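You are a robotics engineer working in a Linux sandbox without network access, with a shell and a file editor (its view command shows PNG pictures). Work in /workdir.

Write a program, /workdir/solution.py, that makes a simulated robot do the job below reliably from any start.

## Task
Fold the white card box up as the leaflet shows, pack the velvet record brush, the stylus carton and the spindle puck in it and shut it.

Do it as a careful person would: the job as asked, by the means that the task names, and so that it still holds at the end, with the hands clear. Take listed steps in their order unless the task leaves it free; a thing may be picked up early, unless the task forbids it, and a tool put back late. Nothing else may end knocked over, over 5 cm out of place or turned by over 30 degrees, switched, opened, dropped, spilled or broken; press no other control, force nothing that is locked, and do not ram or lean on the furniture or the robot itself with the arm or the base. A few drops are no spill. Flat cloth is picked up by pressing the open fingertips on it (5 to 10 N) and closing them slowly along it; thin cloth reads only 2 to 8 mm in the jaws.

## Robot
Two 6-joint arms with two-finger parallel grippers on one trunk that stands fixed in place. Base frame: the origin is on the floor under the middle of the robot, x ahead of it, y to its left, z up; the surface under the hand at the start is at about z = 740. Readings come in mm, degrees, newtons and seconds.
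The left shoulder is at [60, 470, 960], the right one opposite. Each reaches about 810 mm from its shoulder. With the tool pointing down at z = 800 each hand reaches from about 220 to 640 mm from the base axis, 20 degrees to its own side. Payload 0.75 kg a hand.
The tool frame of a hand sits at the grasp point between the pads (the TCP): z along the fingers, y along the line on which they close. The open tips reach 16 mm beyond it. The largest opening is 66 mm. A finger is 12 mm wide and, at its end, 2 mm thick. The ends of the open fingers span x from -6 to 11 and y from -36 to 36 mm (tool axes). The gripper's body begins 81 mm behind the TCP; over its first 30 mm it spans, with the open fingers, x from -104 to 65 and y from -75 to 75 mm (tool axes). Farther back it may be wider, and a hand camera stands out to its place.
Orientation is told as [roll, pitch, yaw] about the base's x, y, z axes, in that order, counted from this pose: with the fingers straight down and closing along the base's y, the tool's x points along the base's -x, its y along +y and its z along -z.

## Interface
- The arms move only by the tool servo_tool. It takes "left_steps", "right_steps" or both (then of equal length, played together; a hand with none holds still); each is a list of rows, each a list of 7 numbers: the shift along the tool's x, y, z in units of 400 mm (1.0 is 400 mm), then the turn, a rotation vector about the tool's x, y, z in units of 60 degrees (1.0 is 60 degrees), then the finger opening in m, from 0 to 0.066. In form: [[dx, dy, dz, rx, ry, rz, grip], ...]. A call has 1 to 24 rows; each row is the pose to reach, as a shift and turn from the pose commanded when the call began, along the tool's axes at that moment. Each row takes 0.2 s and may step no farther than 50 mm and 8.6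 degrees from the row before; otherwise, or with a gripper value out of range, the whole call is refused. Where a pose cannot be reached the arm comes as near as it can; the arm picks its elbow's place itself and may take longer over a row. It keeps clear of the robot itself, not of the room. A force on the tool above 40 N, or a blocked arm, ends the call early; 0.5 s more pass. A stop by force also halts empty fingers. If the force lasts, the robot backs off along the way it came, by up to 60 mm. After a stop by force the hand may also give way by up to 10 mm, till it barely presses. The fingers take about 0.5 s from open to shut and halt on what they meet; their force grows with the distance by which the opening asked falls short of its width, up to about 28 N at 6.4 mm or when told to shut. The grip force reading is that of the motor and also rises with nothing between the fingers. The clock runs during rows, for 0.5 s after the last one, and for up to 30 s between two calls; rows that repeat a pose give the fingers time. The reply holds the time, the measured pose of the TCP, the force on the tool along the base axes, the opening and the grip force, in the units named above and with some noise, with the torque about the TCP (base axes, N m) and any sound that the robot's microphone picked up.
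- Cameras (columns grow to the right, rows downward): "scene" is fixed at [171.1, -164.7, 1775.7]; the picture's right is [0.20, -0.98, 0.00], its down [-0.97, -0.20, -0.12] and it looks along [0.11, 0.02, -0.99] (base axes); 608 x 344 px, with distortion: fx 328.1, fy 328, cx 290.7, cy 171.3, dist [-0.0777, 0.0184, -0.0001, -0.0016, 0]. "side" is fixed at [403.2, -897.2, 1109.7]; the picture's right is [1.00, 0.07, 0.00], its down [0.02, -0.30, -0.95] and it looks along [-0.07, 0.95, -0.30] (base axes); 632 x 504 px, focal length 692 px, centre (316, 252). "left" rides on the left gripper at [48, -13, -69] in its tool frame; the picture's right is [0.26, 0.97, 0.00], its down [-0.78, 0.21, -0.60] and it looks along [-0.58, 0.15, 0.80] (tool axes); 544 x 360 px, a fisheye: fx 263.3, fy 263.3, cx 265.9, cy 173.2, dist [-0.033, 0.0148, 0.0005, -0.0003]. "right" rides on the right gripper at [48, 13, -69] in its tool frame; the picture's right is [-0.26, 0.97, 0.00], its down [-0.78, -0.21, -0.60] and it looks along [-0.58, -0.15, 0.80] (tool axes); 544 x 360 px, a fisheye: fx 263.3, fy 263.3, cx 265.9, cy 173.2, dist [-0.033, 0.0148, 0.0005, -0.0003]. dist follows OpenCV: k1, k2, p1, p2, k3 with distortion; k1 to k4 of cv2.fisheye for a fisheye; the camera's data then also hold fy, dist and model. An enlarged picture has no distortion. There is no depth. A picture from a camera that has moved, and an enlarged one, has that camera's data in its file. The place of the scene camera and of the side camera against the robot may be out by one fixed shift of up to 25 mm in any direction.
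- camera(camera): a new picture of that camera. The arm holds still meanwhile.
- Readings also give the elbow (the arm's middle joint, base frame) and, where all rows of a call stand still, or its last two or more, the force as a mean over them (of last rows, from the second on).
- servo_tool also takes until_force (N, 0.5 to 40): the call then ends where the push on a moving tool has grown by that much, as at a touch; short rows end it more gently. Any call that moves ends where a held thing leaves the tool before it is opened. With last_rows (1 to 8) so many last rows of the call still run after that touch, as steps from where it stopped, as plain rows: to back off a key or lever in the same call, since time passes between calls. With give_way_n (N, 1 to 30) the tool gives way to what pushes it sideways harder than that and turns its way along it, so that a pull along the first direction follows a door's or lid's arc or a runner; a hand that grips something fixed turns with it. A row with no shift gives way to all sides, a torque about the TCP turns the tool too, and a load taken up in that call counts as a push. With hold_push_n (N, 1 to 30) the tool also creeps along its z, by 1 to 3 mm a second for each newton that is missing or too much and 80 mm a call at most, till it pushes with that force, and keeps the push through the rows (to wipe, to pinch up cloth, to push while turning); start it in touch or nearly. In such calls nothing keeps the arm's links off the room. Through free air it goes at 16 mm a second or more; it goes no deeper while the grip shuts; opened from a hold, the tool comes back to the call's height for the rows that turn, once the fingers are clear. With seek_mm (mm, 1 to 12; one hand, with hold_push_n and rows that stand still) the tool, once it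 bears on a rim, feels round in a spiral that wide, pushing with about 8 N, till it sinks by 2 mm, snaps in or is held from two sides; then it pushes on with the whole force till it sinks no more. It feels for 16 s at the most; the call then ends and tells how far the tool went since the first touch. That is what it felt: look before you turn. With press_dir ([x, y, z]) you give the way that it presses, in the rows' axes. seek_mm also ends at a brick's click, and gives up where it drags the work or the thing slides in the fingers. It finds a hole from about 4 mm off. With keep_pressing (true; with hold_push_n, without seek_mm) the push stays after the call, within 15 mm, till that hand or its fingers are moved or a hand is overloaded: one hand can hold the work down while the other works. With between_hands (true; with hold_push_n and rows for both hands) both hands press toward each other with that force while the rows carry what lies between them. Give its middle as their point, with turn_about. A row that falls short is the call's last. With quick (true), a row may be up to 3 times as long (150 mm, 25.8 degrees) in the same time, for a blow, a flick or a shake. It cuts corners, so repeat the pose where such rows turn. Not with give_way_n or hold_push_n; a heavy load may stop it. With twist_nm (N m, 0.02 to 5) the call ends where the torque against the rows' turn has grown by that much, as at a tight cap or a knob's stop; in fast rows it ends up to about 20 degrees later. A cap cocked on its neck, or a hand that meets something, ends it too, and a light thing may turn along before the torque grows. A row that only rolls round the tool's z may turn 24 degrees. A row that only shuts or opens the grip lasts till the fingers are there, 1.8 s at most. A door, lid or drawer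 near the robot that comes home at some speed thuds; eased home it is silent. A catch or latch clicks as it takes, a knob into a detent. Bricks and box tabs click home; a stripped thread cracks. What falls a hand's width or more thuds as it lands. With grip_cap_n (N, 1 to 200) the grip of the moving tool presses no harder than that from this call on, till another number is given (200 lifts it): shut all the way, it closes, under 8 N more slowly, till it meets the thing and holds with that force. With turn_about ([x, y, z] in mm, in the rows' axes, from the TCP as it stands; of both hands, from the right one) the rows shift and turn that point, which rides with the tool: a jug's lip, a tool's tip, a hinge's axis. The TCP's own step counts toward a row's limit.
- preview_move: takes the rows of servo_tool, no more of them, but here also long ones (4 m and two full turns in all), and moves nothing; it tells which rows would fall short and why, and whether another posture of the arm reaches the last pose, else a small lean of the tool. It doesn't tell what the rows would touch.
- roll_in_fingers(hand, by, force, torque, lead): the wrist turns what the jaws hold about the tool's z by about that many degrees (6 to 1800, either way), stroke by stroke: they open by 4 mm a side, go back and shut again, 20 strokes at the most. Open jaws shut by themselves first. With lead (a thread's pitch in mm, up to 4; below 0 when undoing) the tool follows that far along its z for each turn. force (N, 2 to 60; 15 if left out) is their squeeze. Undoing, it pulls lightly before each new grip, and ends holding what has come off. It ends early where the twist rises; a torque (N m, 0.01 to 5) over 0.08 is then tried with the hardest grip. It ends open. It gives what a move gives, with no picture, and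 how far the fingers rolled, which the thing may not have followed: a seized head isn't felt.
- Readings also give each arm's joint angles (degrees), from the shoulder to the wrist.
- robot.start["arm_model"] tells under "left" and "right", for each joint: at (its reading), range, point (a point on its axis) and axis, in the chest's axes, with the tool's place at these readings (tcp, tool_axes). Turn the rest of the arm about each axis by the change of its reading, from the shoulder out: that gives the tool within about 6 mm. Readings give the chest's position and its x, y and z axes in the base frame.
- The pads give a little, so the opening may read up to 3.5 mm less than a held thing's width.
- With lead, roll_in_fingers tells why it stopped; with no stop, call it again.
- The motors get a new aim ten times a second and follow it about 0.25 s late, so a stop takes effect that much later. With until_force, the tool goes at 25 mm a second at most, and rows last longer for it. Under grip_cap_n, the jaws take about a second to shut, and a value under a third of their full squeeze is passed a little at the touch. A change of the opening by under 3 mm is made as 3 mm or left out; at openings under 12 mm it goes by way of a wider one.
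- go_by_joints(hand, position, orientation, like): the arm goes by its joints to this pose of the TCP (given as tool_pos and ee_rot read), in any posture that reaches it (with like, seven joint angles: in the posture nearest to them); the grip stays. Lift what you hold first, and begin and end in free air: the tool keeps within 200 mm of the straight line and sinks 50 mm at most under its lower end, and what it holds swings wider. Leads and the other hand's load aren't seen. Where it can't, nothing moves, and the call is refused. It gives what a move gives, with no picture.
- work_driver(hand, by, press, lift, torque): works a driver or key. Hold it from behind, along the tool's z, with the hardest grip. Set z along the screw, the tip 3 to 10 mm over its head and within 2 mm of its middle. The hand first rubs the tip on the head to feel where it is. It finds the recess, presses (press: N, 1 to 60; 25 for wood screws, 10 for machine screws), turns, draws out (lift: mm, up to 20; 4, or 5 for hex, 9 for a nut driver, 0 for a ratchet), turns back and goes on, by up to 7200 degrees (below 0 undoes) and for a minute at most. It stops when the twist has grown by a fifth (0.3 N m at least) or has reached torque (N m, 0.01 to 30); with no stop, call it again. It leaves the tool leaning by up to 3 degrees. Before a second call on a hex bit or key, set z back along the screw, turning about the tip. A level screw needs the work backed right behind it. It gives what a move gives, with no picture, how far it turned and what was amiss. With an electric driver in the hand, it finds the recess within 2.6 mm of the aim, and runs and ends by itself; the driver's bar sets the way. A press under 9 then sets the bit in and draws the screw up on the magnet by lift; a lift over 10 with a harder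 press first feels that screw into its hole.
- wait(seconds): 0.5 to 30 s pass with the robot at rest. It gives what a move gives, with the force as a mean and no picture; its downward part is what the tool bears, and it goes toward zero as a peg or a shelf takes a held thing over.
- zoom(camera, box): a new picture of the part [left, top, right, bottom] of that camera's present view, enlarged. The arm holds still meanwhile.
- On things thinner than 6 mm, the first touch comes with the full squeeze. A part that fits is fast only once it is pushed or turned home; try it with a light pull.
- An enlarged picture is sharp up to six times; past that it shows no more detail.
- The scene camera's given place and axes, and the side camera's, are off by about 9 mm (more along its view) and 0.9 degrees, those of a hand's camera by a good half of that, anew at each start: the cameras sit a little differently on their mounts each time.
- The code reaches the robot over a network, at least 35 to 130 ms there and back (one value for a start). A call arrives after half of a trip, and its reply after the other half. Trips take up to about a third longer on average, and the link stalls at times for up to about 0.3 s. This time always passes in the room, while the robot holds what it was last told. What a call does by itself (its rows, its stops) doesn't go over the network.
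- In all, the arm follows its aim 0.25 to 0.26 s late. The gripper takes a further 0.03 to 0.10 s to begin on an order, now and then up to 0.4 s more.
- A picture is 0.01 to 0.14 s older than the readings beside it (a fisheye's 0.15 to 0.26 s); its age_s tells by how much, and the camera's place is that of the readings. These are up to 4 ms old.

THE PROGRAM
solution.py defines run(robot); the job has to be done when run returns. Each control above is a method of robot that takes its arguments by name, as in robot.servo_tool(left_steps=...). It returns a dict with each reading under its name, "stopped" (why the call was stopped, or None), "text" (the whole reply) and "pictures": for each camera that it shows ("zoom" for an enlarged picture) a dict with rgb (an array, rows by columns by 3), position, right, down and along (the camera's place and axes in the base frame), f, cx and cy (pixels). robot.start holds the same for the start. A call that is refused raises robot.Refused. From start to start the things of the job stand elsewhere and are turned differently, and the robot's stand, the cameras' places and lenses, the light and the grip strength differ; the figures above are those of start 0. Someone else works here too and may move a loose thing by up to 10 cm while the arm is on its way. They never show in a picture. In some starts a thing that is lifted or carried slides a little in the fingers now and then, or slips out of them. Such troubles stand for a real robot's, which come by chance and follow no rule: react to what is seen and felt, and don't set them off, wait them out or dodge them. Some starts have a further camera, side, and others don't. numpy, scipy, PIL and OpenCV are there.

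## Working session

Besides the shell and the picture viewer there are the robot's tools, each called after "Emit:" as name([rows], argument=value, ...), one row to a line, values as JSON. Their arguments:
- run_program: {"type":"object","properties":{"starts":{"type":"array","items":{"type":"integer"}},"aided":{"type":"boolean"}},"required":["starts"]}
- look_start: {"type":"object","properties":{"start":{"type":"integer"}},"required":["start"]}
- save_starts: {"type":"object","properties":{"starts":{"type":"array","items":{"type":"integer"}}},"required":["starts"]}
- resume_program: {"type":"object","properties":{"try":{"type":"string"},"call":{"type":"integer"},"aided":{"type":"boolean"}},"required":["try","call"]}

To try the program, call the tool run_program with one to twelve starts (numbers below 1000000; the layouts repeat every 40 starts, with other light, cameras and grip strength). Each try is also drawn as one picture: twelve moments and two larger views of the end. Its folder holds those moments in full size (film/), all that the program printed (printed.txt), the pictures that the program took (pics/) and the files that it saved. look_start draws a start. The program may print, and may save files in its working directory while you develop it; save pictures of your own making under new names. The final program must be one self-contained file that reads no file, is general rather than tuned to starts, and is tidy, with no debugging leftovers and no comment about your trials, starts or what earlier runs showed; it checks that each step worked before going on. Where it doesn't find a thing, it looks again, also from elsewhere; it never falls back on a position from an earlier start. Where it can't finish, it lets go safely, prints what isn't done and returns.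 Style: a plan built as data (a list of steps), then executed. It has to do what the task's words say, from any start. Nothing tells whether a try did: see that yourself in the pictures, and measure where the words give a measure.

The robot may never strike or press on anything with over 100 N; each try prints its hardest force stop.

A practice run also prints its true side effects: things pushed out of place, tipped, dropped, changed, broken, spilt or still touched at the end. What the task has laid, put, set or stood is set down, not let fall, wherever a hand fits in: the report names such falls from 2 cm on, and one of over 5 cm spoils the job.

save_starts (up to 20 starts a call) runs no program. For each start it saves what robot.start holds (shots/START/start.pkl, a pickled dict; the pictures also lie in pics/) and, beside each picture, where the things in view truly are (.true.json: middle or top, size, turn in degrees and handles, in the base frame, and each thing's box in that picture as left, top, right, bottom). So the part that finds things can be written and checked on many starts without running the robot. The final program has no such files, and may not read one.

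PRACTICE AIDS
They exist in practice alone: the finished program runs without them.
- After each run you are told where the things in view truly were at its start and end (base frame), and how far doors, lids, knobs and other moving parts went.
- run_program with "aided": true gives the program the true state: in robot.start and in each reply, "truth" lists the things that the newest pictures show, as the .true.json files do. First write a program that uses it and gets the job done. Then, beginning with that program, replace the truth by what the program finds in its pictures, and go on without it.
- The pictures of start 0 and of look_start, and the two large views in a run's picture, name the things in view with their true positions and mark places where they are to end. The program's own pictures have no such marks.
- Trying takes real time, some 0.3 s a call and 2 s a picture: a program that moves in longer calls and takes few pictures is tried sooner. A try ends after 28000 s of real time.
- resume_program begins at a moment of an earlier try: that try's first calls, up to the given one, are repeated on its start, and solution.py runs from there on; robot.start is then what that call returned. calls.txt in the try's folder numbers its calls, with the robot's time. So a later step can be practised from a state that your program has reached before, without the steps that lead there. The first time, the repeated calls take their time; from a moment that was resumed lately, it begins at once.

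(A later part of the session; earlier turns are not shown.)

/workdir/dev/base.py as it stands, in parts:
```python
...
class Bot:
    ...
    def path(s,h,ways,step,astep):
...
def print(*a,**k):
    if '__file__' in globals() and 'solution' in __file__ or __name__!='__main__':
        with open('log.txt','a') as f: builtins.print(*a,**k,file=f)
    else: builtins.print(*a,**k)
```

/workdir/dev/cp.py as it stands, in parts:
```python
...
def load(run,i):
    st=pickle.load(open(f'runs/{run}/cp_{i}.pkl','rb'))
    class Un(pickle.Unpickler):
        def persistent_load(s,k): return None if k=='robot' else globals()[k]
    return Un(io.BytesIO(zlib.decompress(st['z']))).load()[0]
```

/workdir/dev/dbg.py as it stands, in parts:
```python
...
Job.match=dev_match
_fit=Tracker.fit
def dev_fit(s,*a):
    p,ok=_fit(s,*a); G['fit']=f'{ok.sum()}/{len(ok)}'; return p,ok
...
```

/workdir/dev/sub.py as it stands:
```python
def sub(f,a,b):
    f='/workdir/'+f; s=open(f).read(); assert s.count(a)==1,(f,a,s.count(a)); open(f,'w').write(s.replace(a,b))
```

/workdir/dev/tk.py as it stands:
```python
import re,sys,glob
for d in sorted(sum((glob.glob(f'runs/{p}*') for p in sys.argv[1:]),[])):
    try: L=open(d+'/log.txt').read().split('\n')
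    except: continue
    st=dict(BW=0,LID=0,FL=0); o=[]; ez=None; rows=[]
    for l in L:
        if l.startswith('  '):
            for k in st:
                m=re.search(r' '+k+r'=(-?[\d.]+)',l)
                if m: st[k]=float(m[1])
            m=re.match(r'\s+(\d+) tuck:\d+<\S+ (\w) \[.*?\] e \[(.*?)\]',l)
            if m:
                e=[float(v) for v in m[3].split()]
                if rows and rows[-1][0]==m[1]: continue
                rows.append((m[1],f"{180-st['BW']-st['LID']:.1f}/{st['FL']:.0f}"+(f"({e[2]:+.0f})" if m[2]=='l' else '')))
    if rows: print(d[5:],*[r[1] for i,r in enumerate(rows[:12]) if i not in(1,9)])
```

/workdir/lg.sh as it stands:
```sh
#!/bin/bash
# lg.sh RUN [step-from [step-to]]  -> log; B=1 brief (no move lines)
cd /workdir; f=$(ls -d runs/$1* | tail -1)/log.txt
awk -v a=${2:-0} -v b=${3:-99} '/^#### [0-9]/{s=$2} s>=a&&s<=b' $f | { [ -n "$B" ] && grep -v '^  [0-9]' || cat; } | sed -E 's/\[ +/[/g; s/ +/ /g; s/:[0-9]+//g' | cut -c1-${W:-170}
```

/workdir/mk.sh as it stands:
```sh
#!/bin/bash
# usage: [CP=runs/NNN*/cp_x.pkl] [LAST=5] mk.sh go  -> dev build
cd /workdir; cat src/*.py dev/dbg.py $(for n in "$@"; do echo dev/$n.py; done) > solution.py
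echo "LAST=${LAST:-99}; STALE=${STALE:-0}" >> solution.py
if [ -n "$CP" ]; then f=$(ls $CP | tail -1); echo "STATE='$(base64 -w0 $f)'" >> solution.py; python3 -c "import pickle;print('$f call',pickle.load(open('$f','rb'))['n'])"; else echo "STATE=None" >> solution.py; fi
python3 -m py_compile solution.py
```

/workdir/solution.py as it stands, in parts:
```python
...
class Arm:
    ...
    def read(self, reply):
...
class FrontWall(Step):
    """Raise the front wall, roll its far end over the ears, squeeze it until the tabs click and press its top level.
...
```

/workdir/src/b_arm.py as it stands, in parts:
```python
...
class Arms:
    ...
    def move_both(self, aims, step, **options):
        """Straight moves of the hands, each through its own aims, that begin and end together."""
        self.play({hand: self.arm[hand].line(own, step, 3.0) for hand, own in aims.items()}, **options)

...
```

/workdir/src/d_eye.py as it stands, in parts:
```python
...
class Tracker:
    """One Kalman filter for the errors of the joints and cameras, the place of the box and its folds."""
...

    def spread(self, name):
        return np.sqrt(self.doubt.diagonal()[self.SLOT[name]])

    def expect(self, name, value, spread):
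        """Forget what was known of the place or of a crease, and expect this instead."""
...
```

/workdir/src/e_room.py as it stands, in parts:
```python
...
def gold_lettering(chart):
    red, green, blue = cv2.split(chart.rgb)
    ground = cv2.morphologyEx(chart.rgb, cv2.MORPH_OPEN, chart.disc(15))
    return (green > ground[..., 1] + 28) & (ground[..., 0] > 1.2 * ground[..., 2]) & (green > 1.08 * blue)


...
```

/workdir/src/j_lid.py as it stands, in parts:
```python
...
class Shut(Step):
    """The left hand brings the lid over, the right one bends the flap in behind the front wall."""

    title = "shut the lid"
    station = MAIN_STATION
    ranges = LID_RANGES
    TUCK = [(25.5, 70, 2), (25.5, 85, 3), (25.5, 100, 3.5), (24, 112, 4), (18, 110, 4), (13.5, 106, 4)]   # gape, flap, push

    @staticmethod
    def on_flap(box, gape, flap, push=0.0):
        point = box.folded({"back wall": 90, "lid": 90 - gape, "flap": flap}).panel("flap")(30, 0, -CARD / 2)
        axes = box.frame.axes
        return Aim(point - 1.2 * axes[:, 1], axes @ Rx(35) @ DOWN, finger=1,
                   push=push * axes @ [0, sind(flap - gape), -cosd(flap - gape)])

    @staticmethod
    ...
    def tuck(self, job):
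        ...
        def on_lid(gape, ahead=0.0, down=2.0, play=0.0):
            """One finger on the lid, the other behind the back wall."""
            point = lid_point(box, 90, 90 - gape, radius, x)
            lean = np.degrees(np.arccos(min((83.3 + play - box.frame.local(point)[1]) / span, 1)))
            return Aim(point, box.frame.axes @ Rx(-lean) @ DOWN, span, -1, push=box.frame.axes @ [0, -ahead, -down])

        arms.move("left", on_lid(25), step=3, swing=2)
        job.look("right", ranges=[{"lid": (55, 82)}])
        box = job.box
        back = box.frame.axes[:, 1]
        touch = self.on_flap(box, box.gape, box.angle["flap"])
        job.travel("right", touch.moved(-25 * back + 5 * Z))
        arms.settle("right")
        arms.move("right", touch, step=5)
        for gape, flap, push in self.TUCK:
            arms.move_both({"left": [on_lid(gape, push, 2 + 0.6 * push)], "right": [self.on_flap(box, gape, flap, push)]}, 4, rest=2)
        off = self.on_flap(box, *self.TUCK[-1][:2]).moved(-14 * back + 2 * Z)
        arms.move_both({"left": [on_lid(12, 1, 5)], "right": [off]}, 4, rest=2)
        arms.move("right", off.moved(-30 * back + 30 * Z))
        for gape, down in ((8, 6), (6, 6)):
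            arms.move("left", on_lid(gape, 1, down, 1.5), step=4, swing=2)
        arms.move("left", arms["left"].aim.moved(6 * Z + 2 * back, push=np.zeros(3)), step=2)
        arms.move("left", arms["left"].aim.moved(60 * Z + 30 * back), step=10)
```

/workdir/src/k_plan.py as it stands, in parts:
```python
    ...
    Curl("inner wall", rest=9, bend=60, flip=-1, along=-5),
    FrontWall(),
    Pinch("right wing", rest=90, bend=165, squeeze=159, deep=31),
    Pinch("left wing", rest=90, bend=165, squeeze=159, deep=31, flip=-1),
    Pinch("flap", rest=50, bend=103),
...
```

```bash
cd /workdir && for s in 169 166 162; do echo == $s; ./lg.sh 097_start$s 19 19 | grep -E "tuck|bring_over<do|look<bring" | sed -E 's/ (brush|carton|puck)=\([^)]*\)//g; s/ (RBE|LBE|WT|IW)=[0-9]+\([^)]*\)//g' | cut -c1-170 | head -26; done
```

```text
== 169
* 648 look<bring_over l ok 76/78 at [408.2 7.6 0.8] d[-4.8 0.6 -0.2]
 650 bring_over<do l [0.8 129.9 65.4] e [0.8 0.4 -0.7] F [-7 4 4] o60.1/0.0 
 651 bring_over<do l [0.4 47.3 82.1] e [0.4 2.9 -1.1] F [-6 8 3] o59.8/0.0 BW=90.5 LID=52.2
 654 bring_over<do l [0.3 42.3 78.3] e [0.3 1.6 0.6] F [-6 6 6] o60.1/0.1 box=(413,5,741,1,0) BW=90.5 LID=59.2
* 656 look<bring_over r ok 144/144 at [408.4 5.3 0.6] d[-4.6 0.3 -0.4] LID=61(-1~1.8)
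 657 tuck<do l [0. 43.4 73.4] e [0. 1.5 -1.7] F [-7 6 3] o52.8/0.2 LID=65.6
* 658 look<tuck r ok 162/181 at [408.6 5.5 0.6] d[-4.4 0.5 -0.4] LID=65(+1~1.1)
 659 travel<tuck r [1.7 -109. 111. ] e [1.7 1.9 1.4] F [-5 -4 3] o0.0/15.3
 660 settle<tuck r [-0.6 -111.6 109.2] e [-0.6 -0.7 -0.4] F [9 7 -3] o0.0/14.3 
 661 tuck<do r [0.3 -86.9 104.7] e [0.3 -1. 0.1] F [-7 -8 2] o0.0/14.1 
 662 tuck<do l [-0.5 42.2 72.5] e [-0.5 0. -3. ] F [5 -1 3] o52.8/0.5 LID=67.2
 662 tuck<do r [-1. -81.4 100. ] e [-1. -0.2 -0.9] F [-7 -7 2] o0.0/14.5 
 663 tuck<do l [-1.1 42.4 71.6] e [-1.1 0.2 -3.9] F [4 1 3] o52.5/0.0 LID=68.6 FL=69.9
 663 tuck<do r [-1. -75.9 94.6] e [-1. -0.6 -1.2] F [-7 -10 2] o0.0/14.1 
 664 tuck<do l [-1.5 42.2 71.4] e [-1.4 0.1 -4.1] F [4 1 4] o52.8/1.0 BW=87.9 LID=72.2 FL=86.7
 664 tuck<do r [-0.5 -67.6 92.6] e [-0.5 0.7 0.2] F [-6 -9 5] o0.0/14.5 
 665 tuck<do l [-1.9 43.7 68.9] e [-1.9 2.1 -5.6] F [-6 10 5] o53.0/0.5 BW=86.1 RBE=89.4 LBE=89.4 LID=77.2 FL=85.3
 665 tuck<do r [2.4 -64.7 88.5] e [2.4 -1.7 1.2] F [-7 -14 6] o0.0/14.2 
 666 tuck<do l [-1.6 41.9 68.8] e [-1.6 2.2 -1.3] F [-7 12 7] o52.3/0.0 FW=90.5 BW=88.2 LID=74.7 FL=89.6
 666 tuck<do r [4.8 -70.1 74.1] e [4.8 -3.4 2. ] F [2 -7 8] o0.0/14.8 
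 667 tuck<do l [-1.2 39.7 69.3] e [-1.2 1. 2.6] F [-9 14 10] o52.0/0.1 BW=90.5 LID=72.3 FL=96.3
 667 tuck<do r [2.3 -72.3 61.9] e [2.3 -2.5 1.5] F [3 -4 5] o0.0/14.9 
 668 tuck<do l [0.1 38.3 68.8] e [0.2 -0.1 3.3] F [-9 6 9] o52.8/0.6 FW=89.4
 668 tuck<do r [-0.9 -84.3 60.6] e [-0.9 -0.6 -1.9] F [9 7 -6] o0.0/14.3 
 669 tuck<do r [0.6 -115.1 91.3] e [0.6 -1.3 -1.2] F [8 7 -6] o0.0/14.5
 670 tuck<do l [1. 36.5 68.8] e [1.1 -1.2 6.5] F [-8 10 14] o52.8/0.8 box=(415,3,741,0,0)
== 166
* 673 look<bring_over l ok 66/66 at [416.4 -12.2 0.7] d[-4.6 6.8 0.7]
 675 bring_over<do l [-1. 131. 64.3] e [-1. -0.3 -0.9] F [-7 5 4] o60.0/0.0 
 676 bring_over<do l [0.4 45.6 82.6] e [0.4 1.3 -0.7] F [-7 7 4] o60.0/0.1 BW=90.5 LID=53.8
 679 bring_over<do l [0.3 41.1 79.2] e [0.3 0.4 1.5] F [-8 6 5] o60.0/0.2 LID=60.5
* 681 look<bring_over r ok 129/137 at [415.6 -16. 0.3] d[-5.4 5. 0.3] LID=62(-1~1.9)
 682 tuck<do l [1.5 43.5 74.2] e [0.2 2.1 -1.2] F [-8 7 4] o53.2/0.4 box=(422,-23,741,0,0) LID=65.2
* 683 look<tuck r ok 117/119 at [415.5 -17.4 0.3] d[-6.5 5.6 0.3] LID=65(-0~1.2)
 684 travel<tuck r [2.1 -110.1 108.5] e [2.1 0.7 1. ] F [-8 -5 1] o0.0/19.3
 685 tuck<do r [0.5 -86. 102.1] e [0.5 -0.2 -0.4] F [-9 -6 2] o0.0/18.7 
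 686 tuck<do l [0.6 42.3 74.3] e [-0.6 0.8 -1.5] F [-4 5 4] o53.0/0.0 FL=61.7
 686 tuck<do r [0.1 -81.6 100.3] e [0.1 -0.3 -0.7] F [-7 -7 3] o0.0/19.0 
 687 tuck<do l [-1. 40.8 73.7] e [-2.3 -0.8 -2.2] F [-6 7 4] o53.0/0.0 BW=88.8 LID=70.2 FL=71.2
 687 tuck<do r [-0.8 -74.5 94.6] e [-0.8 0.8 -1.2] F [-9 -9 3] o0.0/18.8 
 688 tuck<do l [-1.1 40.3 73.7] e [-2.4 -1.3 -2.1] F [-3 6 5] o53.5/0.6 BW=86.8 LID=73.1 FL=86.8
 688 tuck<do r [0.3 -67.2 93.5] e [0.3 1. 1.1] F [-9 -10 2] o0.0/19.0 
 689 tuck<do l [-1.2 42.5 70.7] e [-2.4 1.5 -4. ] F [-8 11 6] o53.5/0.8 LBE=89.4 RBE=89.4 LID=77.2
 689 tuck<do r [3.7 -63.7 90.6] e [3.7 -0.7 3.3] F [-7 -14 6] o0.0/19.3 
 690 tuck<do l [-0.8 39.2 69.7] e [-2. 0.1 -0.5] F [-7 10 7] o53.5/1.4 BW=89.1 LID=75.5 FL=97.8
 690 tuck<do r [1.6 -67.9 71.5] e [1.6 -1.2 -0.6] F [3 -3 3] o0.0/19.0 
 691 tuck<do l [-0.8 38.1 65.9] e [-2. 0.1 -0.9] F [-7 11 6] o53.5/0.5 LID=80.4
 691 tuck<do r [-0.1 -69. 60.8] e [-0.1 0.7 0.4] F [4 -1 3] o0.0/19.2 
 692 tuck<do l [-0.6 39.5 62.6] e [-1.8 1.8 -3. ] F [-5 5 6] o53.2/0.7 BW=87.6 LID=86.0 FL=92.0
 692 tuck<do r [-0.5 -84.7 61. ] e [-0.5 -1. -1.4] F [9 7 -5] o0.0/19.3 
 693 tuck<do r [-0.9 -114.5 90.7] e [-0.9 -0.8 -1.7] F [8 7 -5] o0.0/19.4 
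 694 tuck<do l [-0.4 39.2 58.7] e [-1.6 2.2 -3.7] F [-7 8 4] o53.5/0.9 LID=91.0 FL=88.5
 695 tuck<do l [-0.4 39.1 56.7] e [-1.6 2.3 -4.1] F [-6 9 4] o53.2/0.8 LID=92.9 FL=86.8
== 162
* 618 look<bring_over l ok 65/69 at [404.8 -6.3 -2.2] d[1.8 4.7 -0.2]
 620 bring_over<do l [-0.1 131.8 64.4] e [-0.1 -0.1 -0.4] F [-6 4 3] o59.7/0.1 
 621 bring_over<do l [1.1 46.4 84. ] e [1.1 2.1 0.7] F [-7 7 3] o59.5/0.1 box=(403,-11,745,-2,2) IW=84.7 WT=94.5 BW=90.5 
 624 bring_over<do l [1.1 41.2 79.8] e [1.1 0.5 2.2] F [-6 6 5] o59.8/0.6 LID=61.3
* 626 look<bring_over r ok 151/151 at [405.8 -10.3 -2.2] d[2.8 4.7 0.8] LID=61(+1~1.9)
 627 tuck<do l [0.4 41.7 75.2] e [0.2 0.8 -0.5] F [-7 7 4] o54.1/0.4 BW=90.3 LID=64.3
* 628 look<tuck r ok 149/150 at [405.7 -10.4 -2.2] d[2.7 4.6 0.8] LID=65(-0~1.6) FL=58(-2~1.2)
 629 travel<tuck r [-0.7 -109.6 110.5] e [-0.7 0.1 -0.8] F [1 -1 4] o0.0/25.0
 630 tuck<do r [-0.1 -84.7 106. ] e [-0.1 0. -0.3] F [-7 -7 2] o0.0/25.0 box=(403,-16,741,-3,0)
 631 tuck<do l [-0.2 40.2 74.9] e [-0.4 -0.8 -1.2] F [1 1 4] o54.1/0.2 LID=65.9 FL=65.5
 631 tuck<do r [0.1 -81.2 100.2] e [0.1 -0. -0.7] F [-7 -8 2] o0.0/24.5 
 632 tuck<do l [-0.4 40.2 74.7] e [-0.7 -0.9 -1.4] F [2 2 5] o54.1/0.3 FL=81.0
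 632 tuck<do r [0. -76. 95.] e [0. -0.7 -0.8] F [-7 -9 3] o0.0/25.2 
 633 tuck<do l [-0.5 40.2 74.4] e [-0.8 -0.8 -1.7] F [2 3 5] o54.1/0.7 LID=67.0 FL=99.7
 633 tuck<do r [-0.4 -67.8 92.1] e [-0.4 0.5 -0.3] F [-7 -10 3] o0.0/24.5 
 634 tuck<do l [-0.4 41.1 72.6] e [-0.6 0.6 -2.4] F [-7 11 6] o53.8/0.0 BW=87.8 LID=70.7 FL=111.8
 634 tuck<do r [-0.2 -62.6 86.9] e [-0.2 0.4 -0.4] F [-8 -10 2] o0.0/24.9 
 635 tuck<do l [-0.7 39.2 68.8] e [-1. 0.6 -1.7] F [-7 9 5] o54.1/0.6 LID=76.4
 635 tuck<do r [-0.7 -65.6 72.5] e [-0.7 1.1 0.4] F [2 -2 4] o0.0/25.2 
 636 tuck<do l [-0.6 37.1 65.3] e [-0.9 -0.4 -1.6] F [-7 9 4] o54.1/0.5 BW=89.1 LID=79.3 FL=112.8
 636 tuck<do r [-0.8 -66.7 60.9] e [-0.8 3. 0.4] F [2 -1 4] o0.0/24.7 
 637 tuck<do l [-0.5 38.5 63.5] e [-0.8 1.4 -2.3] F [-8 7 6] o54.1/0.4 BW=87.2 LID=83.5 FL=92.8
 637 tuck<do r [-1. -84.2 61.6] e [-1. -0.4 -0.8] F [8 7 -5] o0.0/24.5 
 638 tuck<do r [-0.5 -113.9 90.7] e [-0.5 -0.2 -1.8] F [8 8 -4] o0.0/24.9 
 639 tuck<do l [-0.7 37.4 58.2] e [-0.9 1. -4.3] F [-6 6 4] o54.1/0.6 LBE=89.8 RBE=89.8 LID=89.7 FL=89.5
 640 tuck<do l [-0.7 37.6 57.9] e [-1. 1.4 -3. ] F [-7 6 5] o54.1/0.3 
```

```bash
cd /workdir && python3 - <<'E'
import sys; sys.path.insert(0,'dev')
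from sub import sub
sub('src/j_lid.py','''    TUCK = [(25.5, 70, 2), (25.5, 85, 3), (25.5, 100, 3.5), (24, 112, 4), (18, 110, 4), (13.5, 106, 4)]   # gape, flap, push
''','''    # gape, flap, push on the flap, push on the lid
    TUCK = [(25, 70, 2, 1), (25, 85, 3, 1), (25, 100, 3.5, 1.5), (23.5, 112, 4, 3), (18, 110, 4, 4), (13.5, 106, 4, 4.4)]
''')
sub('src/j_lid.py','''        for gape, flap, push in self.TUCK:
            arms.move_both({"left": [on_lid(gape, push, 2 + 0.6 * push)],''','''        for gape, flap, push, down in self.TUCK:
            arms.move_both({"left": [on_lid(gape, push, down)],''')
E
CP='runs/097_start169/cp_18.pkl' ./mk.sh go; for s in 166 162 160; do python3 -c "import pickle;print($s,pickle.load(open('runs/097_start$s/cp_18.pkl','rb'))['n'])"; done; python3 -c "import pickle;print(127,pickle.load(open('runs/093_start127/cp_18.pkl','rb'))['n'])"
```

```text
runs/097_start169/cp_18.pkl call 638
166 661
162 608
160 615
127 669
```

Emit:
resume_program(try="097_start169", call=638, aided=true)

```text
start 169: the program ran to its end; ended at 1599 s after 51 calls; force stops 0; side effects: none; picture: runs/098_start169/film.png
truly, at the start (base frame, mm): white card box middle [270.0, 11.0, 741.0], turned -1.0 degrees; velvet record brush middle [241.0, -269.0, 750.0], turned 113.0 degrees; white card box inside top [270.0, 13.0, 743.0], turned -1.0 degrees; stylus carton middle [418.0, -182.0, 749.0], turned -77.0 degrees; spindle puck middle [356.0, -360.0, 748.0], turned -156.0 degrees; white card box front wall middle [268.0, -97.0, 741.0], turned to -0.0 degrees (shut 90.0, open 0.0); white card box right side middle [383.0, 10.0, 741.0], turned to -0.0 degrees (shut 90.0, open 0.0); white card box wall top middle [268.0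, -127.0, 741.0], turned to -0.0 degrees (shut 90.0, open 0.0); white card box right front ear middle [381.0, -98.0, 741.0], turned to -0.0 degrees (shut 90.0, open 0.0); white card box back wall middle [271.0, 120.0, 741.0], turned to -0.0 degrees (shut 90.0, open 0.0); white card box left side middle [156.0, 13.0, 741.0], turned to -0.0 degrees (shut 90.0, open 0.0); white card box inner wall middle [267.0, -156.0, 741.0], turned to -0.0 degrees (shut 90.0, open 0.0); white card box left front ear middle [155.0, -95.0, 741.0], turned to -0.0 degrees (shut 90.0, open 0.0); white card box right back ear middle [384.0, 117.0, 741.0], turned to 0.0 degrees (shut 90.0, open 0.0); white card box left back ear middle [158.0, 120.0, 741.0], turned to 0.0 degrees (shut 90.0, open 0.0); white card box lid middle [272.0, 223.0, 741.0], turned to 0.0 degrees (shut 90.0, open 0.0)
truly, at the end (base frame, mm): white card box middle [412.0, 2.0, 741.0], turned 0.0 degrees; velvet record brush middle [397.0, 16.0, 753.0], turned 179.0 degrees; white card box inside top [412.0, 4.0, 743.0], turned 0.0 degrees; stylus carton middle [378.0, -30.0, 752.0], turned -91.0 degrees; spindle puck middle [438.0, -36.0, 751.0], turned 114.0 degrees; white card box wall top middle [412.0, -76.0, 795.0], turned to 89.4 degrees (shut 90.0, open 0.0); white card box left back ear middle [355.0, 81.0, 768.0], turned to 89.5 degrees (shut 90.0, open 0.0); white card box back wall middle [412.0, 85.0, 768.0], turned to 87.6 degrees (shut 90.0, open 0.0); white card box left front ear middle [355.0, -76.0, 768.0], turned to 89.6 degrees (shut 90.0, open 0.0); white card box front wall middle [412.0, -80.0, 768.0], turned to 89.5 degrees (shut 90.0, open 0.0); white card box inner wall middle [412.0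, -73.0, 768.0], turned to 89.8 degrees (shut 90.0, open 0.0); white card box lid flap middle [412.0, -68.0, 772.0], turned to 87.3 degrees (shut 90.0, open 0.0); white card box right back ear middle [470.0, 80.0, 768.0], turned to 89.5 degrees (shut 90.0, open 0.0); white card box right front ear middle [469.0, -77.0, 768.0], turned to 89.6 degrees (shut 90.0, open 0.0)
truly, parts that move: white card box front wall turns from 90 (shut) to 0 (open) degrees: -0 at the start, -0.1 to 90.5 on the way, 89.5 at the end; white card box right side turns from 90 (shut) to 0 (open) degrees: -0 at the start, -0 to 157.9 on the way, 90.1 at the end; white card box wall top turns from 90 (shut) to 0 (open) degrees: -0 at the start, -0.2 to 97.9 on the way, 89.4 at the end; white card box right front ear turns from 90 (shut) to 0 (open) degrees: -0 at the start, -69.9 to 160.5 on the way, 89.6 at the end; white card box back wall turns from 90 (shut) to 0 (open) degrees: -0 at the start, -0.1 to 90.6 on the way, 87.6 at the end; white card box left side turns from 90 (shut) to 0 (open) degrees: -0 at the start, -0 to 152.8 on the way, 90 at the end; white card box inner wall turns from 90 (shut) to 0 (open) degrees: -0 at the start, -0 to 110.6 on the way, 89.8 at the end; white card box left front ear turns from 90 (shut) to 0 (open) degrees: -0 at the start, -51.8 to 160.5 on the way, 89.6 at the end
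```

```bash
cd /workdir && python3 dev/tk.py 098 | cut -c1-220; CP='runs/097_start166/cp_18.pkl' ./mk.sh go
```

```text
098_start169 25.5/0(-1) 25.5/64(+0) 25.5/80(+0) 25.5/98(+1) 22.4/105(-1) 17.3/105(-1) 12.5/100(-1) 11.3/93(-1) 5.7/91(-2) 5.7/91(-1)
runs/097_start166/cp_18.pkl call 661
```

Emit:
resume_program(try="097_start166", call=661, aided=true)

```text
start 166: the program ran to its end; ended at 1596 s after 46 calls; force stops 0; side effects: none; picture: runs/099_start166/film.png
truly, at the start (base frame, mm): white card box middle [373.0, 138.0, 741.0], turned 21.0 degrees; velvet record brush middle [451.0, -194.0, 750.0], turned 78.0 degrees; white card box inside top [372.0, 140.0, 743.0], turned 21.0 degrees; stylus carton middle [275.0, -112.0, 749.0], turned 50.0 degrees; spindle puck middle [217.0, 30.0, 748.0], turned 154.0 degrees; white card box left front ear middle [307.0, -3.0, 741.0], turned to -0.0 degrees (shut 90.0, open 0.0); white card box inner wall middle [434.0, -18.0, 741.0], turned to -0.0 degrees (shut 90.0, open 0.0); white card box back wall middle [334.0, 239.0, 741.0], turned to -0.0 degrees (shut 90.0, open 0.0); white card box wall top middle [423.0, 9.0, 741.0], turned to -0.0 degrees (shut 90.0, open 0.0); white card box left side middle [268.0, 97.0, 741.0], turned to -0.0 degrees (shut 90.0, open 0.0); white card box front wall middle [412.0, 37.0, 741.0], turned to -0.0 degrees (shut 90.0, open 0.0); white card box left back ear middle [229.0, 197.0, 741.0], turned to 0.0 degrees (shut 90.0, open 0.0); white card box right side middle [479.0, 179.0, 741.0], turned to -0.0 degrees (shut 90.0, open 0.0); white card box right back ear middle [440.0, 279.0, 741.0], turned to 0.0 degrees (shut 90.0, open 0.0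); white card box lid middle [297.0, 335.0, 741.0], turned to 0.0 degrees (shut 90.0, open 0.0); white card box left lid wing middle [200.0, 301.0, 741.0], turned to 0.0 degrees (shut 90.0, open 0.0)
truly, at the end (base frame, mm): white card box middle [421.0, -22.0, 741.0], turned 0.0 degrees; velvet record brush middle [408.0, -8.0, 753.0], turned 0.0 degrees; white card box inside top [421.0, -20.0, 743.0], turned 0.0 degrees; stylus carton middle [389.0, -60.0, 752.0], turned -90.0 degrees; spindle puck middle [451.0, -61.0, 751.0], turned 63.0 degrees; patching spool middle [296.0, -690.0, 767.0], turned -90.0 degrees; notions tin middle [426.0, -670.0, 757.0], turned -90.0 degrees; box leaflet middle [660.0, 256.0, 873.0], turned -77.0 degrees; white card box wall top middle [420.0, -100.0, 794.0], turned to 90.5 degrees (shut 90.0, open 0.0); white card box left front ear middle [363.0, -100.0, 768.0], turned to 89.6 degrees (shut 90.0, open 0.0); white card box front wall middle [420.0, -103.0, 768.0], turned to 89.5 degrees (shut 90.0, open 0.0); white card box inner wall middle [420.0, -96.0, 768.0], turned to 88.7 degrees (shut 90.0, open 0.0); white card box lid flap middle [420.0, -92.0, 771.0], turned to 87.0 degrees (shut 90.0, open 0.0); white card box left back ear middle [365.0, 57.0, 768.0], turned to 89.5 degrees (shut 90.0, open 0.0); white card box right front ear middle [478.0, -100.0, 768.0], turned to 89.6 degrees (shut 90.0, open 0.0); white card box back wall middle [422.0, 61.0, 768.0], turned to 87.6 degrees (shut 90.0, open 0.0)
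truly, parts that move: white card box left front ear turns from 90 (shut) to 0 (open) degrees: -0 at the start, -59.7 to 160.3 on the way, 89.6 at the end; white card box inner wall turns from 90 (shut) to 0 (open) degrees: -0 at the start, -0 to 110 on the way, 88.7 at the end; white card box back wall turns from 90 (shut) to 0 (open) degrees: -0 at the start, -0.2 to 90.6 on the way, 87.6 at the end; white card box wall top turns from 90 (shut) to 0 (open) degrees: -0 at the start, -0.1 to 97.9 on the way, 90.5 at the end; white card box left side turns from 90 (shut) to 0 (open) degrees: -0 at the start, -0 to 155.1 on the way, 90 at the end; white card box front wall turns from 90 (shut) to 0 (open) degrees: -0 at the start, -0.1 to 90.5 on the way, 89.5 at the end; white card box left back ear turns from 90 (shut) to 0 (open) degrees: 0 at the start, -59.7 to 167.8 on the way, 89.5 at the end; white card box right side turns from 90 (shut) to 0 (open) degrees: -0 at the start, -0 to 154.3 on the way, 90.1 at the end
```

```bash
cd /workdir && python3 dev/tk.py 099 | cut -c1-220; CP='runs/093_start127/cp_18.pkl' ./mk.sh go
```

```text
099_start166 23.9/0(-1) 23.9/65(+0) 23.9/81(+0) 23.4/94(+1) 20.7/104(-0) 15.9/102(-0) 10.3/97(-1) 9.1/92(-1) 3.0/89(-3) 0.5/87(-4)
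runs/093_start127/cp_18.pkl call 669
```

Emit:
resume_program(try="093_start127", call=669, aided=true)

```text
start 127: the program ran to its end; ended at 1647 s after 51 calls; force stops 0; side effects: none; picture: runs/100_start127/film.png
truly, at the start (base frame, mm): white card box middle [316.0, 110.0, 741.0], turned 12.0 degrees; velvet record brush middle [561.0, -133.0, 750.0], turned -33.0 degrees; white card box inside top [315.0, 112.0, 743.0], turned 12.0 degrees; stylus carton middle [337.0, -185.0, 749.0], turned -73.0 degrees; spindle puck middle [408.0, -345.0, 748.0], turned -13.0 degrees; white card box left side middle [205.0, 87.0, 741.0], turned to 0.0 degrees (shut 90.0, open 0.0); white card box front wall middle [338.0, 4.0, 741.0], turned to -0.0 degrees (shut 90.0, open 0.0); white card box left front ear middle [227.0, -18.0, 741.0], turned to -0.0 degrees (shut 90.0, open 0.0); white card box wall top middle [344.0, -25.0, 741.0], turned to -0.0 degrees (shut 90.0, open 0.0); white card box inner wall middle [350.0, -54.0, 741.0], turned to -0.0 degrees (shut 90.0, open 0.0); white card box back wall middle [294.0, 216.0, 741.0], turned to -0.0 degrees (shut 90.0, open 0.0); white card box left back ear middle [183.0, 193.0, 741.0], turned to 0.0 degrees (shut 90.0, open 0.0); white card box right side middle [427.0, 133.0, 741.0], turned to -0.0 degrees (shut 90.0, open 0.0); white card box right front ear middle [448.0, 28.0, 741.0], turned to -0.0 degrees (shut 90.0, open 0.0); white card box right back ear middle [405.0, 238.0, 741.0], turned to 0.0 degrees (shut 90.0, open 0.0); white card box lid middle [273.0, 317.0, 741.0], turned to 0.0 degrees (shut 90.0, open 0.0)
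truly, at the end (base frame, mm): white card box middle [394.0, 4.0, 741.0], turned 0.0 degrees; velvet record brush middle [378.0, 19.0, 753.0], turned 0.0 degrees; white card box inside top [394.0, 6.0, 743.0], turned 0.0 degrees; stylus carton middle [363.0, -26.0, 752.0], turned -90.0 degrees; spindle puck middle [421.0, -34.0, 752.0], turned -102.0 degrees; white card box wall top middle [394.0, -75.0, 795.0], turned to 81.9 degrees (shut 90.0, open 0.0); white card box left back ear middle [337.0, 82.0, 768.0], turned to 89.5 degrees (shut 90.0, open 0.0); white card box left front ear middle [337.0, -74.0, 768.0], turned to 89.6 degrees (shut 90.0, open 0.0); white card box back wall middle [394.0, 87.0, 768.0], turned to 87.6 degrees (shut 90.0, open 0.0); white card box front wall middle [394.0, -78.0, 768.0], turned to 89.5 degrees (shut 90.0, open 0.0); white card box inner wall middle [394.0, -71.0, 769.0], turned to 97.2 degrees (shut 90.0, open 0.0); patching spool middle [346.0, -790.0, 767.0], turned -90.0 degrees; white card box lid flap middle [394.0, -66.0, 773.0], turned to 87.4 degrees (shut 90.0, open 0.0); white card box right front ear middle [452.0, -75.0, 768.0], turned to 89.6 degrees (shut 90.0, open 0.0); white card box right back ear middle [452.0, 82.0, 768.0], turned to 89.5 degrees (shut 90.0, open 0.0)
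truly, parts that move: white card box left side turns from 90 (shut) to 0 (open) degrees: 0 at the start, 0 to 151.9 on the way, 90.1 at the end; white card box front wall turns from 90 (shut) to 0 (open) degrees: -0 at the start, -0.1 to 90.5 on the way, 89.5 at the end; white card box left front ear turns from 90 (shut) to 0 (open) degrees: -0 at the start, -48.6 to 157.6 on the way, 89.6 at the end; white card box wall top turns from 90 (shut) to 0 (open) degrees: -0 at the start, -0.1 to 97.6 on the way, 81.9 at the end; white card box inner wall turns from 90 (shut) to 0 (open) degrees: -0 at the start, -0 to 111.9 on the way, 97.2 at the end; white card box back wall turns from 90 (shut) to 0 (open) degrees: -0 at the start, -0.1 to 90.5 on the way, 87.6 at the end; white card box left back ear turns from 90 (shut) to 0 (open) degrees: 0 at the start, -48.6 to 166.4 on the way, 89.5 at the end; white card box right side turns from 90 (shut) to 0 (open) degrees: -0 at the start, -0 to 157.5 on the way, 90.1 at the end
```

```bash
cd /workdir && python3 dev/tk.py 100 | cut -c1-220
```

```text
100_start127 23.1/0(-2) 24.3/63(-2) 24.2/78(-1) 24.2/93(-1) 22.3/104(-1) 18.3/102(-0) 12.6/101(-1) 11.4/93(-1) 8.5/93(-0) 6.6/91(-0)
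```

```bash
cd /workdir && grep -n "TUCK =" src/j_lid.py && cp -r src bak/src_100 && for r in 098 099 100; do grep -hE "While|ALL DONE|FAILED" runs/${r}_*/log.txt | grep -oE "While.*|FAILED.*|'(BW|LID|FL)': [0-9.]+" | tr '\n' ' '; echo; done; CP='runs/097_start162/cp_18.pkl' ./mk.sh go
```

```text
130:    TUCK = [(25, 70, 2, 1), (25, 85, 3, 1), (25, 100, 3.5, 1.5), (23.5, 112, 4, 3), (18, 110, 4, 4), (13.5, 106, 4, 4.4)]
'BW': 87.6 'LID': 92.4 'FL': 87.3 
'BW': 87.6 'LID': 92.7 'FL': 87.0 
'BW': 87.6 'LID': 92.3 'FL': 87.4 
runs/097_start162/cp_18.pkl call 608
```

Emit:
resume_program(try="097_start162", call=608, aided=true)

```text
start 162: the program ran to its end; ended at 1541 s after 50 calls; force stops 0; side effects: none; picture: runs/101_start162/film.png
truly, at the start (base frame, mm): white card box middle [474.0, 157.0, 741.0], turned -9.0 degrees; velvet record brush middle [285.0, -23.0, 750.0], turned -102.0 degrees; white card box inside top [475.0, 159.0, 743.0], turned -9.0 degrees; stylus carton middle [426.0, -140.0, 749.0], turned 38.0 degrees; spindle puck middle [349.0, -321.0, 748.0], turned -148.0 degrees; white card box inner wall middle [447.0, -8.0, 741.0], turned to -0.0 degrees (shut 90.0, open 0.0); white card box left front ear middle [345.0, 70.0, 741.0], turned to -0.0 degrees (shut 90.0, open 0.0); white card box left side middle [363.0, 176.0, 741.0], turned to -0.0 degrees (shut 90.0, open 0.0); white card box wall top middle [452.0, 21.0, 741.0], turned to -0.0 degrees (shut 90.0, open 0.0); white card box front wall middle [456.0, 50.0, 741.0], turned to -0.0 degrees (shut 90.0, open 0.0); white card box left back ear middle [381.0, 282.0, 741.0], turned to 0.0 degrees (shut 90.0, open 0.0); white card box right front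 ear middle [568.0, 32.0, 741.0], turned to -0.0 degrees (shut 90.0, open 0.0); white card box back wall middle [492.0, 264.0, 741.0], turned to -0.0 degrees (shut 90.0, open 0.0); white card box right side middle [586.0, 138.0, 741.0], turned to -0.0 degrees (shut 90.0, open 0.0); white card box left lid wing middle [409.0, 386.0, 741.0], turned to 0.0 degrees (shut 90.0, open 0.0); white card box right back ear middle [604.0, 245.0, 741.0], turned to 0.0 degrees (shut 90.0, open 0.0)
truly, at the end (base frame, mm): white card box middle [403.0, -18.0, 741.0], turned -3.0 degrees; velvet record brush middle [397.0, 2.0, 753.0], turned -2.0 degrees; white card box inside top [403.0, -16.0, 743.0], turned -3.0 degrees; stylus carton middle [375.0, -57.0, 752.0], turned 88.0 degrees; spindle puck middle [429.0, -54.0, 751.0], turned 120.0 degrees; white card box wall top middle [400.0, -96.0, 794.0], turned to 94.8 degrees (shut 90.0, open 0.0); white card box left front ear middle [343.0, -93.0, 768.0], turned to 89.6 degrees (shut 90.0, open 0.0); white card box front wall middle [400.0, -99.0, 768.0], turned to 89.5 degrees (shut 90.0, open 0.0); white card box inner wall middle [400.0, -92.0, 768.0], turned to 84.4 degrees (shut 90.0, open 0.0); white card box lid flap middle [400.0, -88.0, 772.0], turned to 87.3 degrees (shut 90.0, open 0.0); patching spool middle [346.0, -790.0, 767.0], turned -90.0 degrees; white card box right front ear middle [457.0, -99.0, 768.0], turned to 89.6 degrees (shut 90.0, open 0.0); white card box left back ear middle [350.0, 63.0, 768.0], turned to 89.5 degrees (shut 90.0, open 0.0); white card box back wall middle [407.0, 65.0, 768.0], turned to 87.6 degrees (shut 90.0, open 0.0); notions tin middle [476.0, -770.0, 757.0], turned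 -90.0 degrees
truly, parts that move: white card box inner wall turns from 90 (shut) to 0 (open) degrees: -0 at the start, -0 to 110 on the way, 84.4 at the end; white card box left front ear turns from 90 (shut) to 0 (open) degrees: -0 at the start, -59.8 to 160.9 on the way, 89.6 at the end; white card box left side turns from 90 (shut) to 0 (open) degrees: -0 at the start, -0 to 154.2 on the way, 90 at the end; white card box wall top turns from 90 (shut) to 0 (open) degrees: -0 at the start, -0.1 to 98.1 on the way, 94.8 at the end; white card box front wall turns from 90 (shut) to 0 (open) degrees: -0 at the start, -0.1 to 90.5 on the way, 89.5 at the end; white card box left back ear turns from 90 (shut) to 0 (open) degrees: 0 at the start, -59.8 to 167.1 on the way, 89.5 at the end; white card box right front ear turns from 90 (shut) to 0 (open) degrees: -0 at the start, -69.8 to 161.1 on the way, 89.6 at the end; white card box back wall turns from 90 (shut) to 0 (open) degrees: -0 at the start, -1.6 to 90.5 on the way, 87.6 at the end
```

```bash
cd /workdir && python3 dev/tk.py $(ls runs | tail -1) | cut -c1-220
```

```text
101_start162 24.2/0(-1) 23.2/66(-2) 23.2/83(-1) 23.6/100(-1) 21.7/115(-1) 16.6/112(-1) 13.0/109(-1) 10.7/93(-2) 7.4/92(-2) 2.5/89(-3)
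```

```bash
cd /workdir && cat src/*.py > solution.py && python3 - <<'E'
import ast,re,collections
s=open('solution.py').read(); t=ast.parse(s)
words=collections.Counter(re.findall(r'[A-Za-z_]\w*',s))
names=set()
for n in ast.walk(t):
    if isinstance(n,(ast.FunctionDef,ast.ClassDef)): names.add(n.name)
    elif isinstance(n,ast.Name) and isinstance(n.ctx,ast.Store): names.add(n.id)
    elif isinstance(n,ast.alias): names.add((n.asname or n.name).split('.')[0])
    elif isinstance(n,ast.Attribute) and isinstance(n.ctx,ast.Store): names.add(n.attr)
print('defined once only:',[n for n in names if words[n]==1])
for f in ast.walk(t):
    if isinstance(f,ast.FunctionDef):
        st={n.id for n in ast.walk(f) if isinstance(n,ast.Name) and isinstance(n.ctx,ast.Store)}|{a.arg for a in f.args.args}
        ld={n.id for n in ast.walk(f) if isinstance(n,ast.Name) and isinstance(n.ctx,ast.Load)}
        u=st-ld-{'_','self'}
        if u: print('unused in',f.name,u)
print('lines',s.count('\n'),'longest',max(map(len,s.split('\n'))))
print([l for l in s.split('\n') if re.search(r'truth|open\(|pickle|\bstart \d|trial run|debug|TODO',l)])
print(re.findall(r'print\(.*',s))
print('spread uses',len(re.findall(r'\.spread\(',s)))
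import importlib.util
sp=importlib.util.spec_from_file_location('s','solution.py'); m=importlib.util.module_from_spec(sp); import sys; sys.modules['s']=m; sp.loader.exec_module(m); print([x.title for x in m.PLAN])
E
```

```text
defined once only: ['__getitem__', '__post_init__']
unused in gold_lettering {'red'}
unused in poses {'box'}
unused in done {'job'}
unused in do {'job'}
lines 2419 longest 134
[]
['print(f"A stroke on the {self.name} broke off: {trouble}")', 'print(f"While trying to {step.title}: {trouble}")', 'print("Not done: " + "; ".join(later.title for later in PLAN[number:]) + ".")', 'print("The box is folded, packed and shut.")']
spread uses 0
["find the blank, the table's edges and the leaflet", 'calibrate the left hand', 'calibrate the right hand', 'make room for folding', 'fold the right side', 'fold the left side', 'turn the right front ear in', 'turn the left front ear in', 'turn the right back ear in', 'turn the left back ear in', 'fold the inner wall', 'roll the front wall over the ears', 'fold the right wing', 'fold the left wing', 'fold the flap', 'fold the back wall and the lid up', 'pack the velvet record brush', 'pack the stylus carton', 'pack the spindle puck', 'shut the lid']
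```

```bash
cd /workdir && python3 - <<'E'
import sys; sys.path.insert(0,'dev')
from sub import sub
sub('src/d_eye.py','''    def spread(self, name):
        return np.sqrt(self.doubt.diagonal()[self.SLOT[name]])

''','')
sub('dev/dbg.py','_fit=Tracker.fit\n','Tracker.spread=lambda s,n: np.sqrt(s.doubt.diagonal()[s.SLOT[n]])\n_fit=Tracker.fit\n')
sub('src/e_room.py','''    red, green, blue = cv2.split(chart.rgb)
    ground =''','''    _, green, blue = cv2.split(chart.rgb)
    ground =''')
sub('src/k_plan.py','''    FrontWall(),
''','''    FrontWall(),
    # the lid's own creases need the table under it, so they are made before it goes up
''')
E
cat src/*.py > solution.py && python3 -m py_compile solution.py && cp -r src bak/src_102 && cp solution.py bak/solution_102.py && tail -62 solution.py
```

```text
        arms.move("left", arms["left"].aim.moved(60 * Z + 30 * back), step=10)


# ---------------------------------------------------------------- the plan

PLAN = [
    Survey(),
    Calibrate("left"),
    Calibrate("right"),
    MakeRoom(),
    Pinch("right side", rest=89, bend=138, squeeze=155, along=45, station=SIDE_STATION),
    Pinch("left side", rest=89, bend=138, squeeze=156, flip=-1, along=-58, station=SIDE_STATION),
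    Ear("right front ear", rest=82, bend=158),
    Ear("left front ear", rest=82, bend=158),
    Ear("right back ear", rest=91, bend=167),
    Ear("left back ear", rest=91, bend=167),
    Curl("inner wall", rest=9, bend=60, flip=-1, along=-5),
    FrontWall(),
    # the lid's own creases need the table under it, so they are made before it goes up
    Pinch("right wing", rest=90, bend=165, squeeze=159, deep=31),
    Pinch("left wing", rest=90, bend=165, squeeze=159, deep=31, flip=-1),
    Pinch("flap", rest=50, bend=103),
    BackWall(),
    Pack(0),
    Pack(1),
    Pack(2),
    Shut(),
]
TRIES = 6


def carry_out(job, step):
    """Try a step until it is seen to be done. After a try that fails, let go and find the box again."""
    for attempt in range(TRIES):
        try:
            if attempt:
                job.recover()
                if len(job.calibrated) == len(HANDS):
                    job.look_again(step.ranges)
            if not step.done(job):
                if step.station:
                    bring(job, step)
                step.do(job)
            if step.done(job):
                return True
        except (Trouble, ValueError, job.robot.Refused) as trouble:
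            print(f"While trying to {step.title}: {trouble}")
    return False


def run(robot):
    job = Job(robot)
    job.recover()
    for number, step in enumerate(PLAN):
        if not carry_out(job, step):
            print("Not done: " + "; ".join(later.title for later in PLAN[number:]) + ".")
            break
    else:
        print("The box is folded, packed and shut.")
    with suppress(Trouble, robot.Refused):
        job.recover()
        job.go_home()
```

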